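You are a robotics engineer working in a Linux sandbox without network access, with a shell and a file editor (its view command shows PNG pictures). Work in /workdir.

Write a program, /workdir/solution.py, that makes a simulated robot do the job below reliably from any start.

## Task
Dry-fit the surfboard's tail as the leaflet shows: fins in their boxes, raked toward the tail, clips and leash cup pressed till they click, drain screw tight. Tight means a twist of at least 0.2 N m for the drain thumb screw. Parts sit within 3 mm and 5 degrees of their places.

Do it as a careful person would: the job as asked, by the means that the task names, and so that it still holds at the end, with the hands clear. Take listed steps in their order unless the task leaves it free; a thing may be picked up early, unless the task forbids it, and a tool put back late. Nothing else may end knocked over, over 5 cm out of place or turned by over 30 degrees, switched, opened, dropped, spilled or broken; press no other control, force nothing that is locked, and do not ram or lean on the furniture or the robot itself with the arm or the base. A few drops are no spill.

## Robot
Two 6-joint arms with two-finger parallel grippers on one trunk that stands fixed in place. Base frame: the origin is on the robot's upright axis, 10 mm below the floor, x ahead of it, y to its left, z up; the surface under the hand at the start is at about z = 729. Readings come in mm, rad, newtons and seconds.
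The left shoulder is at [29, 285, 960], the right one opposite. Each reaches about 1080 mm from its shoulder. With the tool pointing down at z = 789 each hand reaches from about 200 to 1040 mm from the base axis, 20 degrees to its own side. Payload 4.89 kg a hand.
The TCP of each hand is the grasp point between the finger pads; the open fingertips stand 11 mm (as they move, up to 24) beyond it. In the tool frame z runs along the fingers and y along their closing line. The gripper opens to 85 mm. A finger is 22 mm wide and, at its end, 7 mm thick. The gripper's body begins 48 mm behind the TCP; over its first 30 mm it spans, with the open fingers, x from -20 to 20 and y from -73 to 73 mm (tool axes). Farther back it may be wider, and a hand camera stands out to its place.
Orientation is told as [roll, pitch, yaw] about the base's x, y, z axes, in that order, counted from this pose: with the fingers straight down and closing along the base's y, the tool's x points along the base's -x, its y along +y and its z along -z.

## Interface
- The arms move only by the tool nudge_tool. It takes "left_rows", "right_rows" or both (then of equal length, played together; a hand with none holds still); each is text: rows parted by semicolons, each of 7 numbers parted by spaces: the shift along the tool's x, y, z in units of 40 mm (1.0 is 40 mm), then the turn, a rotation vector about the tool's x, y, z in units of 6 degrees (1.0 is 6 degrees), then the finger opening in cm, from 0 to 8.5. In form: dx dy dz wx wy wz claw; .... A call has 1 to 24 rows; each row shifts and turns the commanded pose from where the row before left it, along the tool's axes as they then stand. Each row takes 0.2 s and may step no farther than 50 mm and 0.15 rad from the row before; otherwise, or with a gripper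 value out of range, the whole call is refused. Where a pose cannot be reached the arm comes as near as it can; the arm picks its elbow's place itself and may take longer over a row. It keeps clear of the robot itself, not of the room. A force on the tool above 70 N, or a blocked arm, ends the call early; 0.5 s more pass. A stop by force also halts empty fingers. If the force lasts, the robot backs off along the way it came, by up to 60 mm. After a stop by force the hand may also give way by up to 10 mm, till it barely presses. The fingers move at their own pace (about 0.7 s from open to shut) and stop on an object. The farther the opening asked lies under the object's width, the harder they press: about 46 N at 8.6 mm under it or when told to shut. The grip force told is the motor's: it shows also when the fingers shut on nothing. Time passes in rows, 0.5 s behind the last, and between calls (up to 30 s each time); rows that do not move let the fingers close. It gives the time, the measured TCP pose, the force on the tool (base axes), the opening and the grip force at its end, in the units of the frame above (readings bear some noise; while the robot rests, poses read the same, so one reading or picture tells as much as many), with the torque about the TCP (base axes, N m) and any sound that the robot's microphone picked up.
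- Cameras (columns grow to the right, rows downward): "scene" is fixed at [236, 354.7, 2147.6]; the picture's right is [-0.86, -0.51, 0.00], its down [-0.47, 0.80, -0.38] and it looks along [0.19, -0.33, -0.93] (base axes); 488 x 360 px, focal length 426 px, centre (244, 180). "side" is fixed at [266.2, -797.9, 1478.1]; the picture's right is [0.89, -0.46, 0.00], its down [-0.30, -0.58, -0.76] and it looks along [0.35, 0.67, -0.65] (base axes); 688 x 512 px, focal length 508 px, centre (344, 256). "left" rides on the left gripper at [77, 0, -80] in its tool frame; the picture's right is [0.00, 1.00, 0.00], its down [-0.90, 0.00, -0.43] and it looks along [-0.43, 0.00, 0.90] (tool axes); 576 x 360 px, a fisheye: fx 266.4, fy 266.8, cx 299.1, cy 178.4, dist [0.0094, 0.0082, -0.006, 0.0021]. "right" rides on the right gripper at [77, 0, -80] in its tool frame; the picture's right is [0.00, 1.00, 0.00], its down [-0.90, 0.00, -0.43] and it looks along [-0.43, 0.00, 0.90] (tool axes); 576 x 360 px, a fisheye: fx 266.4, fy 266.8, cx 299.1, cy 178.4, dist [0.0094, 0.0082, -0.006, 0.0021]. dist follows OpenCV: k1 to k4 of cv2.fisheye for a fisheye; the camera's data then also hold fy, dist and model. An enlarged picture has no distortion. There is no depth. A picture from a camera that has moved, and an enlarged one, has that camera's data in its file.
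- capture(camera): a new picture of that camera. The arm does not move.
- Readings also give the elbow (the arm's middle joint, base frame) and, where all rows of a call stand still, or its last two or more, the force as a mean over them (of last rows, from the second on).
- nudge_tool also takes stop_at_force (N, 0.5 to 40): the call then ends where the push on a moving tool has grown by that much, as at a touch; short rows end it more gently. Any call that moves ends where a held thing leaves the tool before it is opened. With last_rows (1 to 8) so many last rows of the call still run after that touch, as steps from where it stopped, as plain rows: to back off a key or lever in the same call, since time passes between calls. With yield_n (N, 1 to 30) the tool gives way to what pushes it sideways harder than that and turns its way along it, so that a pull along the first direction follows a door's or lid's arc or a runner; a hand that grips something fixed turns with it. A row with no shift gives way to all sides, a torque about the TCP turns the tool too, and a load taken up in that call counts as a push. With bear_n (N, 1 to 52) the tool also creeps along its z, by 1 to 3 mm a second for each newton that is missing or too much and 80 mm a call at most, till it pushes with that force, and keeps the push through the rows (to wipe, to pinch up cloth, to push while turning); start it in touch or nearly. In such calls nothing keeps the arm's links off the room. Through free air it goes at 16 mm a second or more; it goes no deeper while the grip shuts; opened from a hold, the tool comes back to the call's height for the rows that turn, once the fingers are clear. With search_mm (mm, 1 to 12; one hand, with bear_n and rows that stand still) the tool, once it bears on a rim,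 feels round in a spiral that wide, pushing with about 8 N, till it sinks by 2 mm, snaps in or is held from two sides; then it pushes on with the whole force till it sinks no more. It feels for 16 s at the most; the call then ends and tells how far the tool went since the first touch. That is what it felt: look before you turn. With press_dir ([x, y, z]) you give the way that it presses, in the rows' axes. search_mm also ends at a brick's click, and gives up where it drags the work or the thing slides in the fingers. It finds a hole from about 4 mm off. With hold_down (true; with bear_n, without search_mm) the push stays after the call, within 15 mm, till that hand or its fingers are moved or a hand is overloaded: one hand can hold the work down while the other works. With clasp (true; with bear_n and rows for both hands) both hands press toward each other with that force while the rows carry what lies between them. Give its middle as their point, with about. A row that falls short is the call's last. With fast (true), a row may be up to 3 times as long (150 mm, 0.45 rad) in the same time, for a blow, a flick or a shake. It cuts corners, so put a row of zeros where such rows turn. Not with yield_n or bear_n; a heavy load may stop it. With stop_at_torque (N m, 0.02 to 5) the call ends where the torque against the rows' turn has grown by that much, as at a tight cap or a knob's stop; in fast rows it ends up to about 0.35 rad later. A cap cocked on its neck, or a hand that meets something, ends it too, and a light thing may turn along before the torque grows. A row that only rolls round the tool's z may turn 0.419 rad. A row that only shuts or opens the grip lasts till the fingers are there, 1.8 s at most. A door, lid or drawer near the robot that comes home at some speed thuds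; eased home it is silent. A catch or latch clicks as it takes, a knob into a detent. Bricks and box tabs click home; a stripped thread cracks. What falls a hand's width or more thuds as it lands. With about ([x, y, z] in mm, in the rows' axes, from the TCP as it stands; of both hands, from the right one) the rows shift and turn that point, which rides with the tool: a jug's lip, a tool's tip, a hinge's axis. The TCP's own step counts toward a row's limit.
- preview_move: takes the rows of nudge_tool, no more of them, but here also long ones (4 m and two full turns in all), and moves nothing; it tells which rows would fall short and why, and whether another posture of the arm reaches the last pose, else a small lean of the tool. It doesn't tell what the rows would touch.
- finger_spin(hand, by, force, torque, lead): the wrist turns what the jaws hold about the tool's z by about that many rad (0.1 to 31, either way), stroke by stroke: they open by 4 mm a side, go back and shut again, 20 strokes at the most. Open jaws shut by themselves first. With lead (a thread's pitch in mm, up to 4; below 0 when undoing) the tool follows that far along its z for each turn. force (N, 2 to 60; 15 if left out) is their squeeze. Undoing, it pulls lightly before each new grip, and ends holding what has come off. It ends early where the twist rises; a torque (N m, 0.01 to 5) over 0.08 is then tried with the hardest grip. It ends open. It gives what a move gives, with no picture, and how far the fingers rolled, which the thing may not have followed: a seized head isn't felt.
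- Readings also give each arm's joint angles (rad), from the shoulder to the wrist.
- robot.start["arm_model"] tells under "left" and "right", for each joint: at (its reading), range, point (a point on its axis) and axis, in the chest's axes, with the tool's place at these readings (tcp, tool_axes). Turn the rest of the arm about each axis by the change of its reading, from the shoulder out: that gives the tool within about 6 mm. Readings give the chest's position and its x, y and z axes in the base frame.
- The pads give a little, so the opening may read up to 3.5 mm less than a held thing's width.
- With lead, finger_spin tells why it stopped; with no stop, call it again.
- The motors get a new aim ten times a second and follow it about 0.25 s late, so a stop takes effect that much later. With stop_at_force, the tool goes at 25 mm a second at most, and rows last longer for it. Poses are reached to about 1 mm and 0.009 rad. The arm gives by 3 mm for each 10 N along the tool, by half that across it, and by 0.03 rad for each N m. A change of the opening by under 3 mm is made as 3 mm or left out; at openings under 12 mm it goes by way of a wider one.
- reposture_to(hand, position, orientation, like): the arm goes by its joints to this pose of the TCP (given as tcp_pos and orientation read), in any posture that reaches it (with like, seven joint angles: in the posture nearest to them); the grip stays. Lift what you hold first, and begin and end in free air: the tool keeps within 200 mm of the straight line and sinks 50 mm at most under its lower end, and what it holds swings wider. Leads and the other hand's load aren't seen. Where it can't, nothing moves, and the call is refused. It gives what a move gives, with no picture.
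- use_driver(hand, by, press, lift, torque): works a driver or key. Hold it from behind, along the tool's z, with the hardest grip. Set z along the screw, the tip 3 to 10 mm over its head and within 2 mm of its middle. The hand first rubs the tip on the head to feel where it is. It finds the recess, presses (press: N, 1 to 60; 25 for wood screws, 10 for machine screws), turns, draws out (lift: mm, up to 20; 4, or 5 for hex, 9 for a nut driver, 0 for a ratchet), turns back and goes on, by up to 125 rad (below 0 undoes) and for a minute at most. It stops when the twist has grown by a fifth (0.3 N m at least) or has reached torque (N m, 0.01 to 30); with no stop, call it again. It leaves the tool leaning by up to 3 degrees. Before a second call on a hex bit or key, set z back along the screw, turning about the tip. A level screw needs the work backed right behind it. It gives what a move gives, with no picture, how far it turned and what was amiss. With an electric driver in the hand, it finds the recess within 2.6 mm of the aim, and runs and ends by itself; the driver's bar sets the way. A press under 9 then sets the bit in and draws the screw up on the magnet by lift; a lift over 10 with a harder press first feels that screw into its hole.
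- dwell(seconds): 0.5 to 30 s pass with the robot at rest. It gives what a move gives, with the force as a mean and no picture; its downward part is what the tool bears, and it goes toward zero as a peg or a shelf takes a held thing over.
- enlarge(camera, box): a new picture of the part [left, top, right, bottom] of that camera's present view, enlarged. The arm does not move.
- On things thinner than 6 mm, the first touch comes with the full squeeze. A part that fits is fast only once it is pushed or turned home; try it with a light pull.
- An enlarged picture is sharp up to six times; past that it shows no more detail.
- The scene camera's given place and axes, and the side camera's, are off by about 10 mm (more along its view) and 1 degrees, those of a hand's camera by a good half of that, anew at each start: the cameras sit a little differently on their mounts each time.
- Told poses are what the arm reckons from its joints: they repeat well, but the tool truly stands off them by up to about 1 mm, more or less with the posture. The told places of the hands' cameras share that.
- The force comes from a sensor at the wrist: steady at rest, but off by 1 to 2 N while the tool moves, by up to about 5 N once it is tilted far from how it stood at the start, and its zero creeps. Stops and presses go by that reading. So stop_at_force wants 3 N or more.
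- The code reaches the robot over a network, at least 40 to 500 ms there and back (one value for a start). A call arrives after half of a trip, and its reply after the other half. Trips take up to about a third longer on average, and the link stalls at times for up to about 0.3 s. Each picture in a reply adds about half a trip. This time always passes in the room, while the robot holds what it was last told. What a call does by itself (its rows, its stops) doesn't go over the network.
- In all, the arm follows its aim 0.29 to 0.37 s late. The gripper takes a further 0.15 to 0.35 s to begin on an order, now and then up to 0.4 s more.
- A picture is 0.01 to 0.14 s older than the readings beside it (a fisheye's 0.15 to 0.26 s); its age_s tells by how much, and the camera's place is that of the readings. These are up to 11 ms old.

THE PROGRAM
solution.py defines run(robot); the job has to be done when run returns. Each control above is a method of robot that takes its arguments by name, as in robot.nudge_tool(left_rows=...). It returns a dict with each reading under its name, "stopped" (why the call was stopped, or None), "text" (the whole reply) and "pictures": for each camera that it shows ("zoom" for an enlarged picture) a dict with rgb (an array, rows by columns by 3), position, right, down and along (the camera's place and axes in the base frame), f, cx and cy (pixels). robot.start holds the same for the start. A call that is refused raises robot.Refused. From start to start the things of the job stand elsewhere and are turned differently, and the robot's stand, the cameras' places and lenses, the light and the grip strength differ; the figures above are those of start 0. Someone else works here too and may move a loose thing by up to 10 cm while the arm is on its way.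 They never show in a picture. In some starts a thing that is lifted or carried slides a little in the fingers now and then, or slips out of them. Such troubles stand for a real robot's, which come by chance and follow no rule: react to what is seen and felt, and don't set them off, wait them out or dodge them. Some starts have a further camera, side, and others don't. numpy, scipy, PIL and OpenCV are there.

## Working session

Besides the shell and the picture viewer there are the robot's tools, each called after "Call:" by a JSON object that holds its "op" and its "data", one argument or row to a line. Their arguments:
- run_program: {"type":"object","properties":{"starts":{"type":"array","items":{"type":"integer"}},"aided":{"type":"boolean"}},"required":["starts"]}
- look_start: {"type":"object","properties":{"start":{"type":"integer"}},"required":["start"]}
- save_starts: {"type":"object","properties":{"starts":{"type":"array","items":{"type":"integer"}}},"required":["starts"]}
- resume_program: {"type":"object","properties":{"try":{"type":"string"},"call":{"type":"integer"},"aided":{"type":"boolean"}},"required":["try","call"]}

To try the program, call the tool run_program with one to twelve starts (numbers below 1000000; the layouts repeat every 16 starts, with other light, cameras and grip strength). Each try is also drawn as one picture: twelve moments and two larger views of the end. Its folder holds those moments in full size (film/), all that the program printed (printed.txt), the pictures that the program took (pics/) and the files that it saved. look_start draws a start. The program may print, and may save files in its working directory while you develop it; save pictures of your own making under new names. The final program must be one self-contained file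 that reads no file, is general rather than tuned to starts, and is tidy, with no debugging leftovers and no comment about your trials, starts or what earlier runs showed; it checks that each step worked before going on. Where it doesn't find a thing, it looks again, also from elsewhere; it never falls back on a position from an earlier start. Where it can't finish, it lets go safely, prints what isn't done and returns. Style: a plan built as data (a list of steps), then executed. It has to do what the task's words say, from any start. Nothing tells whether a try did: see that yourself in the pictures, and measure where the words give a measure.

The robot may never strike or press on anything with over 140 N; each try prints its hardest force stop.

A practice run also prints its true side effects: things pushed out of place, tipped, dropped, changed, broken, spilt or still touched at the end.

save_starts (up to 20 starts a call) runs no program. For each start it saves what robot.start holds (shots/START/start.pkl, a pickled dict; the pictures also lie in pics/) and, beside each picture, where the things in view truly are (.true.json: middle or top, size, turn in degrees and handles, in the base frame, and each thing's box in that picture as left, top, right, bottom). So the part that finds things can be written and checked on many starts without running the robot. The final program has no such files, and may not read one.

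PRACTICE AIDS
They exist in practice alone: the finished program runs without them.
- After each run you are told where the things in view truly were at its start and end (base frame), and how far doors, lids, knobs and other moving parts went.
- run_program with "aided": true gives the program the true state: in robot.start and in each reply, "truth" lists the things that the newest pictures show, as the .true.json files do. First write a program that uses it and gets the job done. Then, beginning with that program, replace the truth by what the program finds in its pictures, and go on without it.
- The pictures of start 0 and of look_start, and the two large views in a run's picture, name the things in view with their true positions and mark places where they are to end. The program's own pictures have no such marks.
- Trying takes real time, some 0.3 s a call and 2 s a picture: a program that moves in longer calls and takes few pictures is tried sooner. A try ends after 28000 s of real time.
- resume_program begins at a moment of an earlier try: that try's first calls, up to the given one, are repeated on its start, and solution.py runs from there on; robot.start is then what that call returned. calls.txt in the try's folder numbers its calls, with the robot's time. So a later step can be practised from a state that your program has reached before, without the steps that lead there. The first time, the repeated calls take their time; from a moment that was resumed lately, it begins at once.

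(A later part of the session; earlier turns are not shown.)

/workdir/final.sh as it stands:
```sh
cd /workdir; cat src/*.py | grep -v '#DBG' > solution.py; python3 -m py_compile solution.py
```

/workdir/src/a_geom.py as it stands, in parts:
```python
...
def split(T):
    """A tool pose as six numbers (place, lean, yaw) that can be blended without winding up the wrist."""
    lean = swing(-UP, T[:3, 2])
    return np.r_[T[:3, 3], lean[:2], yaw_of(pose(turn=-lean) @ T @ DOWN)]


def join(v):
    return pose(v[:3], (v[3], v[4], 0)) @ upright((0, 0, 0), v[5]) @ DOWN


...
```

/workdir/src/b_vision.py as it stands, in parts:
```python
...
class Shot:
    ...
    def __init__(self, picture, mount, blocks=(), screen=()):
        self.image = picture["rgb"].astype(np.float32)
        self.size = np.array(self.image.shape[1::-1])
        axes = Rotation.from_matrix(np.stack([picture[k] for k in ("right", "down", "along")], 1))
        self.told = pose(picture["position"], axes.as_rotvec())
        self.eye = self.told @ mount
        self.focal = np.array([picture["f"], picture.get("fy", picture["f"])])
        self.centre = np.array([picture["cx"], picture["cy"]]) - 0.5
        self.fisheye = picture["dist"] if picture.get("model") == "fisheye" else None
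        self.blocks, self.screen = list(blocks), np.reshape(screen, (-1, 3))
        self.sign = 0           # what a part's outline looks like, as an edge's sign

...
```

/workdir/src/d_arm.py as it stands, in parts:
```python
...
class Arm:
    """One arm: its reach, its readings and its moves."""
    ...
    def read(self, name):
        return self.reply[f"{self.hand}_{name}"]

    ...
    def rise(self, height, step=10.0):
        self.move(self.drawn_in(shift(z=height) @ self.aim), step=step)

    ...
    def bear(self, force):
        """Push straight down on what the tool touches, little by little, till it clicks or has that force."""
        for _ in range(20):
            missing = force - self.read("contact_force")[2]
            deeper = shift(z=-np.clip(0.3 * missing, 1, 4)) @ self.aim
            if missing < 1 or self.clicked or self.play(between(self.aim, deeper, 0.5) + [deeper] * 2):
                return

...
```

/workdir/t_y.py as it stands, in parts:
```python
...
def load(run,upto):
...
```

View /workdir/runs/073_start175/film.png

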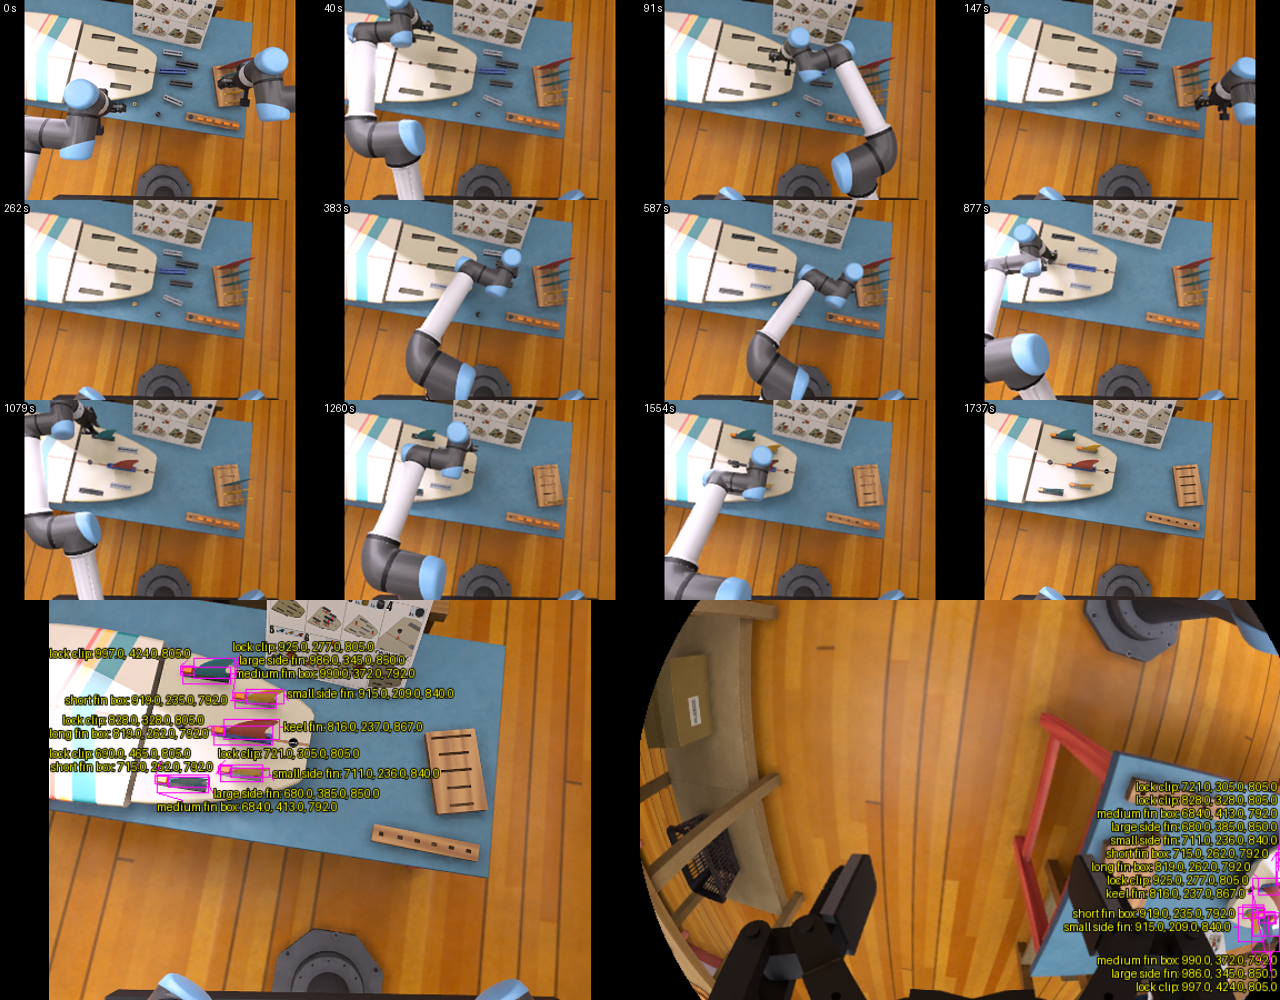

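```bash
cd /workdir && python3 - <<'EOF'
L=[l.split() for l in open('runs/073_start175/calls.txt')]
t=0;out=[]
for l in L:
    d=float(l[1])-t;t=float(l[1])
    if int(l[0])>50: out.append(('\n[%s]'%l[0] if l[3]=='enlarge' else '%.1f'%d))
print(' '.join(out))
EOF
grep -l "70 N\|above" runs/0[4-7]*/log.txt | head; grep -h "stops so far" -r runs/*/log.txt | head -2
```

```text
1.1 5.7 0.9 
[54] 7.4 
[56] 8.0 
[58] 8.0 
[60] 9.8 1.1 5.5 0.9 
[65] 10.5 0.9 4.9 1.1 
[70] 7.5 
[72] 8.2 
[74] 7.4 
[76] 9.8 1.1 5.1 1.1 
[81] 7.7 
[83] 9.6 1.1 4.1 
[87] 9.0 5.6 1.3 
[91] 10.6 1.1 3.5 
[95] 8.2 1.1 
[98] 9.6 1.1 4.8 
[102] 7.5 1.3 
[105] 7.9 
[107] 10.6 1.1 
[110] 1.2 2.1 1.9 1.3 7.0 
[116] 
[117] 1.3 0.9 1.1 1.1 1.1 1.1 1.7 
[125] 1.6 1.3 2.3 1.3 2.6 2.7 1.9 1.5 1.5 1.3 1.1 4.1 
[138] 1.4 2.1 1.7 1.3 7.8 
[144] 
[145] 1.3 0.9 1.1 1.1 1.1 1.9 
[152] 1.5 1.3 1.1 2.3 1.1 2.7 2.7 1.9 1.5 1.5 1.1 4.7 1.1 
[166] 1.4 2.1 1.7 1.2 7.4 1.1 
[173] 
[174] 1.3 0.9 1.7 
[178] 1.5 1.3 2.4 1.1 2.7 2.7 2.1 1.5 1.5 1.3 1.1 6.2 2.5 
[192] 1.1 2.1 1.7 1.3 11.0 5.5 2.5 
[200] 
[201] 1.3 0.9 1.2 1.1 1.1 1.1 1.1 1.1 1.7 
[211] 1.3 1.3 3.2 1.1 2.7 2.7 2.1 1.7 1.5 1.5 1.3 1.1 6.4 1.1 6.3 1.7 
[228] 1.2 1.0 2.1 1.8 1.3 5.0 2.6 1.5 1.5 5.6 1.1 6.9 2.8 1.1 
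[243] 1.5 2.1 1.7 1.3 8.2 
[249] 
[250] 1.4 1.1 0.9 1.1 1.1 1.7 
[257] 1.6 1.3 2.3 1.1 2.7 2.7 1.9 1.7 1.5 1.3 1.1 6.4 1.1 
[271] 1.4 2.0 1.7 1.3 4.2 
[277] 
[278] 1.4 0.8 1.2 1.1 1.1 1.0 1.1 1.1 1.1 1.7 1.5 1.3 2.3 1.2 2.6 2.7 1.9 1.7 1.3 1.1 5.2 
[300] 1.1 2.1 1.7 1.3 8.8 0.8 
[307] 
[308] 1.4 0.8 1.1 1.1 1.8 1.5 1.3 2.3 1.1 2.6 2.7 1.3 1.1 5.5 
[323] 1.1 1.1 2.1 1.7 1.3 8.3 5.5 1.1 
[332] 
[333] 1.3 0.9 1.2 1.1 2.0 1.5 1.3 2.7 1.1 2.5 68.7 48.1 1.3 4.2 1.1 2.7 1.3 4.8 5.1 
[353] 
[354] 4.5 5.5 2.1 1.5 3.9 6.4 1.7 5.5 1.1 1.9 1.5 1.5 6.5 1.5 
[369] 6.4 1.1 7.2 
[373] 
[374] 1.4 0.9 2.7 2.9 1.7 1.5 1.9 1.5 2.3 1.1 6.7 
[386] 4.7 4.6 1.0 
[390] 
[391] 4.8 5.5 1.7 1.5 3.5 6.4 1.7 5.5 0.9 1.9 1.6 1.5 6.6 1.5 
[406] 5.5 1.1 10.2 5.5 1.5 
[412] 
[413] 1.6 0.9 2.7 3.2 1.9 1.6 1.5 1.5 2.3 6.6 
[424] 5.2 1.1 4.5 1.1 
[429] 
[430] 4.4 5.5 2.1 1.5 2.8 1.1 7.2 1.7 5.5 1.7 1.7 1.5 1.5 6.1 1.7 
[446] 6.3 9.1 
[449] 
[450] 1.4 1.0 0.9 1.1 2.7 3.4 1.9 1.5 1.9 1.7 2.3 1.1 6.4 
[464] 4.0 1.1 4.5 1.1 
[469] 
[470] 4.9 5.5 1.6 1.7 2.9 6.6 1.7 5.5 0.9 1.7 1.5 1.5 6.8 1.6 
[485] 5.7 11.9 5.7 1.7 
[490] 
[491] 1.4 0.9 1.1 2.7 3.3 2.1 1.5 1.9 1.5 2.3 1.1 5.2 
[504] 5.2 1.1 4.5 
[508] 
[509] 4.4 5.5 1.9 1.5 3.0 6.4 1.7 5.5 1.0 1.9 1.5 1.5 6.6 1.5 
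[524] 5.7 9.7 1.1 
[528] 
[529] 1.4 0.8 1.2 2.6 3.4 2.0 1.6 1.9 1.5 2.3 1.1 6.6 
[542] 6.8 
[544] 1.3 1.1 2.2 1.7 1.2 11.7 3.5 
[552] 
[553] 1.3 0.9 1.1 1.9 1.9 1.3 1.1 2.4 1.1 2.6 2.7 2.7 2.7 2.6 1.4 1.3 6.0 1.5 
[572] 1.3 2.1 1.7 1.3 12.2 3.7 
[579] 
[580] 1.4 0.9 1.1 1.1 1.0 1.2 1.0 1.1 1.1 1.1 1.1 1.1 1.9 1.5 1.3 2.4 1.1 2.5 2.7 2.7 2.8 2.7 2.7 2.7 2.2 1.3 1.1 6.4 2.7 
[610] 1.4 2.1 1.7 1.3 11.4 2.1 
[617] 
[618] 1.3 0.9 1.9 1.9 1.3 1.1 2.4 1.1 2.7 2.7 2.7 2.7 2.7 2.7 1.2 1.5 6.2 3.5 
[637] 1.3 1.1 2.1 1.7 1.3 12.3 5.5 1.7 
[646] 
[647] 1.3 0.9 1.9 1.9 1.3 1.1 2.4 1.1 2.7 2.7 2.7 2.6 2.8 2.6 1.3 1.5 6.3 3.5 
[666] 1.3 1.1 2.2 1.8 1.3 10.5 3.3 
[674] 
[675] 1.3 0.9 1.1 1.1 1.1 1.1 1.9 1.9 1.3 1.1 5.8 2.3 1.1 2.6 2.7 2.7 2.7 2.7 2.7 2.7 2.7 1.2 1.5 5.2 1.1
runs/044_start4/log.txt
129    . nudge l t=209  [621.8 169.6 869.8] F [0.8 0.2 0. ] w 16.3 stopped in row 3 (left hand): the force on the tool passed its limit at 70 N (the readings are from after the stop); the commanded pose is now the measured one {'stops so far': '1, the hardest at 70 N'}
663    . nudge l t=1389 stop=10 [532.7 443.6 838.3] F [-5.6  0.9  6.2] w 15.2 the force on the tool passed its limit at 75 N (the readings are from after the stop) {'stops so far': '1, the hardest at 75 N'}
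```

```bash
cd /workdir && cat > solution.py <<'EOF'
def run(robot):
    s = robot.start
    print({k: s[k] for k in s if k in ('t', 'stopped', 'stops so far', 'heard', 'left_tcp_pos', 'left_contact_force', 'left_orientation')})
EOF
```

```text
(no output)
```

Call:
{"op": "resume_program", "data": {
  "try": "073_start175",
  "call": 605
}}

```text
start 175: the program ran to its end; ended at 1523 s after 0 calls; force stops 1, the hardest at 92 N; side effects: tail clip3 is still touched; picture: runs/074_start175/film.png
truly, at the start (base frame, mm): long fin box middle [827.0, -16.0, 736.0], turned -91.0 degrees; keel fin middle [849.0, -339.0, 814.0], turned 96.0 degrees; short fin box middle [657.0, -19.0, 736.0], turned -112.0 degrees; small side fin middle [655.0, -361.0, 787.0], turned 96.0 degrees; short fin box middle [934.0, -16.0, 736.0], turned -97.0 degrees; small side fin middle [704.0, -356.0, 787.0], turned 96.0 degrees; medium fin box middle [871.0, -97.0, 736.0], turned -99.0 degrees; large side fin middle [752.0, -352.0, 796.0], turned 96.0 degrees; medium fin box middle [756.0, -64.0, 736.0], turned -96.0 degrees; large side fin middle [801.0, -346.0, 796.0], turned 96.0 degrees; drain collar middle [632.0, 191.0, 736.0], turned -127.0 degrees; lock clip middle [527.0, -350.0, 745.0], turned -100.0 degrees; lock clip middle [535.0, -304.0, 745.0], turned -100.0 degrees; lock clip middle [543.0, -258.0, 745.0], turned -100.0 degrees; lock clip middle [551.0, -212.0, 745.0], turned -100.0 degrees; lock clip middle [560.0, -165.0, 745.0], turned -100.0 degrees
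truly, at the end (base frame, mm): long fin box middle [819.0, 262.0, 792.0], turned -98.0 degrees; keel fin middle [816.0, 237.0, 867.0], turned 83.0 degrees; short fin box middle [715.0, 262.0, 792.0], turned -98.0 degrees; small side fin middle [711.0, 236.0, 840.0], turned 82.0 degrees; short fin box middle [919.0, 235.0, 792.0], turned -98.0 degrees; small side fin middle [915.0, 209.0, 840.0], turned 82.0 degrees; medium fin box middle [990.0, 372.0, 792.0], turned 82.0 degrees; large side fin middle [680.0, 385.0, 850.0], turned 83.0 degrees; medium fin box middle [684.0, 413.0, 792.0], turned -98.0 degrees; large side fin middle [986.0, 345.0, 850.0], turned 83.0 degrees; drain collar middle [841.0, 430.0, 792.0], turned 171.0 degrees; lock clip middle [527.0, -350.0, 745.0], turned -100.0 degrees; lock clip middle [535.0, -304.0, 745.0], turned -100.0 degrees; lock clip middle [543.0, -258.0, 745.0], turned -100.0 degrees; lock clip middle [997.0, 424.0, 805.0], turned -97.0 degrees; lock clip middle [690.0, 465.0, 805.0], turned -98.0 degrees
{'stopped': 'stopped in row 9 (left hand): the force on the tool passed its limit at 92 N (the readings are from after the stop); the commanded pose is now the measured one', 't': 1522.7, 'left_tcp_pos': [994.0, 425.3, 840.5], 'left_orientation': [0.133, 0.005, -1.702], 'left_contact_force': [-2.9, 0.9, 4.7], 'heard': 'snap', 'stops so far': '1, the hardest at 92 N'}
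```

```bash
cd /workdir && cp solution.py probe.py && sh final.sh
```

```text
(no output)
```

```bash
cd /workdir && cat > p2.py <<'EOF'

def run(robot):
    arm = Arm.__new__(Arm)
    arm.robot, arm.hand, arm.reply, arm.opening, arm.clicked = robot, "left", robot.start, 0.0, False
    arm.aim = arm.pose
    call = arm.call
    def spy(*a, **k):
        r = call(*a, **k); print(r['left_tcp_pos'], r['left_contact_force'], r['left_orientation'], r['left_width'], r.get('heard'), (r['stopped'] or '')[:90]); return r
    arm.call = spy
    print(arm.read('tcp_pos'), arm.read('contact_force'))
    arm.bear(62)
    arm.rise(20)
EOF
(cat src/*.py | grep -v '#DBG'; cat p2.py) > solution.py
```

```text
(no output)
```

Call:
{"op": "resume_program", "data": {
  "try": "073_start175",
  "call": 598
}}

```text
start 175: the program crashed; ended at 1523 s after 7 calls; force stops 0; side effects: tail clip3 is still touched; picture: runs/075_start175/film.png
truly, at the start (base frame, mm): long fin box middle [827.0, -16.0, 736.0], turned -91.0 degrees; keel fin middle [849.0, -339.0, 814.0], turned 96.0 degrees; short fin box middle [657.0, -19.0, 736.0], turned -112.0 degrees; small side fin middle [655.0, -361.0, 787.0], turned 96.0 degrees; short fin box middle [934.0, -16.0, 736.0], turned -97.0 degrees; small side fin middle [704.0, -356.0, 787.0], turned 96.0 degrees; medium fin box middle [871.0, -97.0, 736.0], turned -99.0 degrees; large side fin middle [752.0, -352.0, 796.0], turned 96.0 degrees; medium fin box middle [756.0, -64.0, 736.0], turned -96.0 degrees; large side fin middle [801.0, -346.0, 796.0], turned 96.0 degrees; drain collar middle [632.0, 191.0, 736.0], turned -127.0 degrees; lock clip middle [527.0, -350.0, 745.0], turned -100.0 degrees;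 lock clip middle [535.0, -304.0, 745.0], turned -100.0 degrees; lock clip middle [543.0, -258.0, 745.0], turned -100.0 degrees; lock clip middle [551.0, -212.0, 745.0], turned -100.0 degrees; lock clip middle [560.0, -165.0, 745.0], turned -100.0 degrees
truly, at the end (base frame, mm): long fin box middle [819.0, 262.0, 792.0], turned -98.0 degrees; keel fin middle [816.0, 237.0, 867.0], turned 83.0 degrees; short fin box middle [715.0, 262.0, 792.0], turned -98.0 degrees; small side fin middle [711.0, 236.0, 840.0], turned 82.0 degrees; short fin box middle [919.0, 235.0, 792.0], turned -98.0 degrees; small side fin middle [915.0, 209.0, 840.0], turned 82.0 degrees; medium fin box middle [990.0, 372.0, 792.0], turned 82.0 degrees; large side fin middle [680.0, 385.0, 850.0], turned 83.0 degrees; medium fin box middle [684.0, 413.0, 792.0], turned -98.0 degrees; large side fin middle [986.0, 345.0, 849.0], turned 82.0 degrees; drain collar middle [841.0, 430.0, 792.0], turned 171.0 degrees; lock clip middle [527.0, -350.0, 745.0], turned -100.0 degrees; lock clip middle [535.0, -304.0, 745.0], turned -100.0 degrees; lock clip middle [543.0, -258.0, 745.0], turned -100.0 degrees; lock clip middle [997.0, 424.0, 805.0], turned -97.0 degrees; lock clip middle [690.0, 465.0, 805.0], turned -98.0 degrees
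[994.0, 423.6, 841.7] [0.6, -0.8, 1.4]
[994.1, 423.6, 841.6] [0.0, -0.7, 7.4] [0.117, 0.002, -1.703] 0.0 None 
[993.8, 423.6, 841.5] [0.9, -0.7, 13.1] [0.119, 0.004, -1.703] 0.0 None 
[993.7, 423.7, 841.3] [0.2, -0.9, 19.5] [0.12, 0.003, -1.704] 0.0 None 
[994.0, 423.7, 841.2] [-0.6, -1.1, 25.4] [0.124, 0.003, -1.703] 0.0 None 
[993.6, 423.8, 841.1] [0.2, -0.9, 30.7] [0.127, 0.005, -1.703] 0.0 None 
[993.5, 423.9, 840.8] [-0.7, -1.3, 36.7] [0.131, 0.005, -1.704] 0.0 None 
[992.9, 423.6, 840.1] [-3.3, -1.6, 41.3] [0.131, 0.005, -1.704] 0.0 snap 
Traceback (most recent call last):
  File "solution.py", line 2147, in run
    arm.rise(20)
    ~~~~~~~~^^^^
  File "solution.py", line 881, in rise
    self.move(self.drawn_in(shift(z=height) @ self.aim), step=step)
              ~~~~~~~~~~~~~^^^^^^^^^^^^^^^^^^^^^^^^^^^^
  File "solution.py", line 827, in drawn_in
    inward = shift(*unit((self.base - T[:3, 3]) * (1, 1, 0)) * step)
                          ^^^^^^^^^
AttributeError: 'Arm' object has no attribute 'base'
```

```bash
cd /workdir && sh final.sh
```

```text
(no output)
```

```bash
cd /workdir && cmp solution.py runs/073_start169/solution.py && echo same; python3 - <<'EOF'
import cv2,glob,json,numpy as np
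mid={169:(695,216),170:(712,169),171:(601,409),172:(632,422),173:(741,95),174:(602,414),175:(819,262),176:(728,117),177:(689,234),178:(784,312),179:(640,341),180:(648,364)}
ims=[]
for s,(x,y) in mid.items():
    d=f'runs/073_start{s}'; im=cv2.imread(sorted(glob.glob(d+'/film/*'))[-1]); j=json.load(open(d+'/pics/000_scene.json'))
    k=im.shape[1]/cv2.imread(d+'/pics/000_scene.png').shape[1]
    p=np.array([x,y+20,800.])-j['position']; z=p@j['along']
    u,v=k*(j['cx']+j['f']*(p@j['right'])/z),k*(j['cy']+j['f']*(p@j['down'])/z); r=int(k*j['f']*270/z)
    c=cv2.resize(cv2.getRectSubPix(im,(2*r,2*r),(u,v)),(320,320),interpolation=cv2.INTER_CUBIC); cv2.putText(c,str(s),(3,16),0,.6,(255,0,255),2); ims.append(c)
cv2.imwrite('v/m.png',np.vstack([np.hstack(ims[i:i+4]) for i in (0,4,8)]))
EOF
```

```text
same
```

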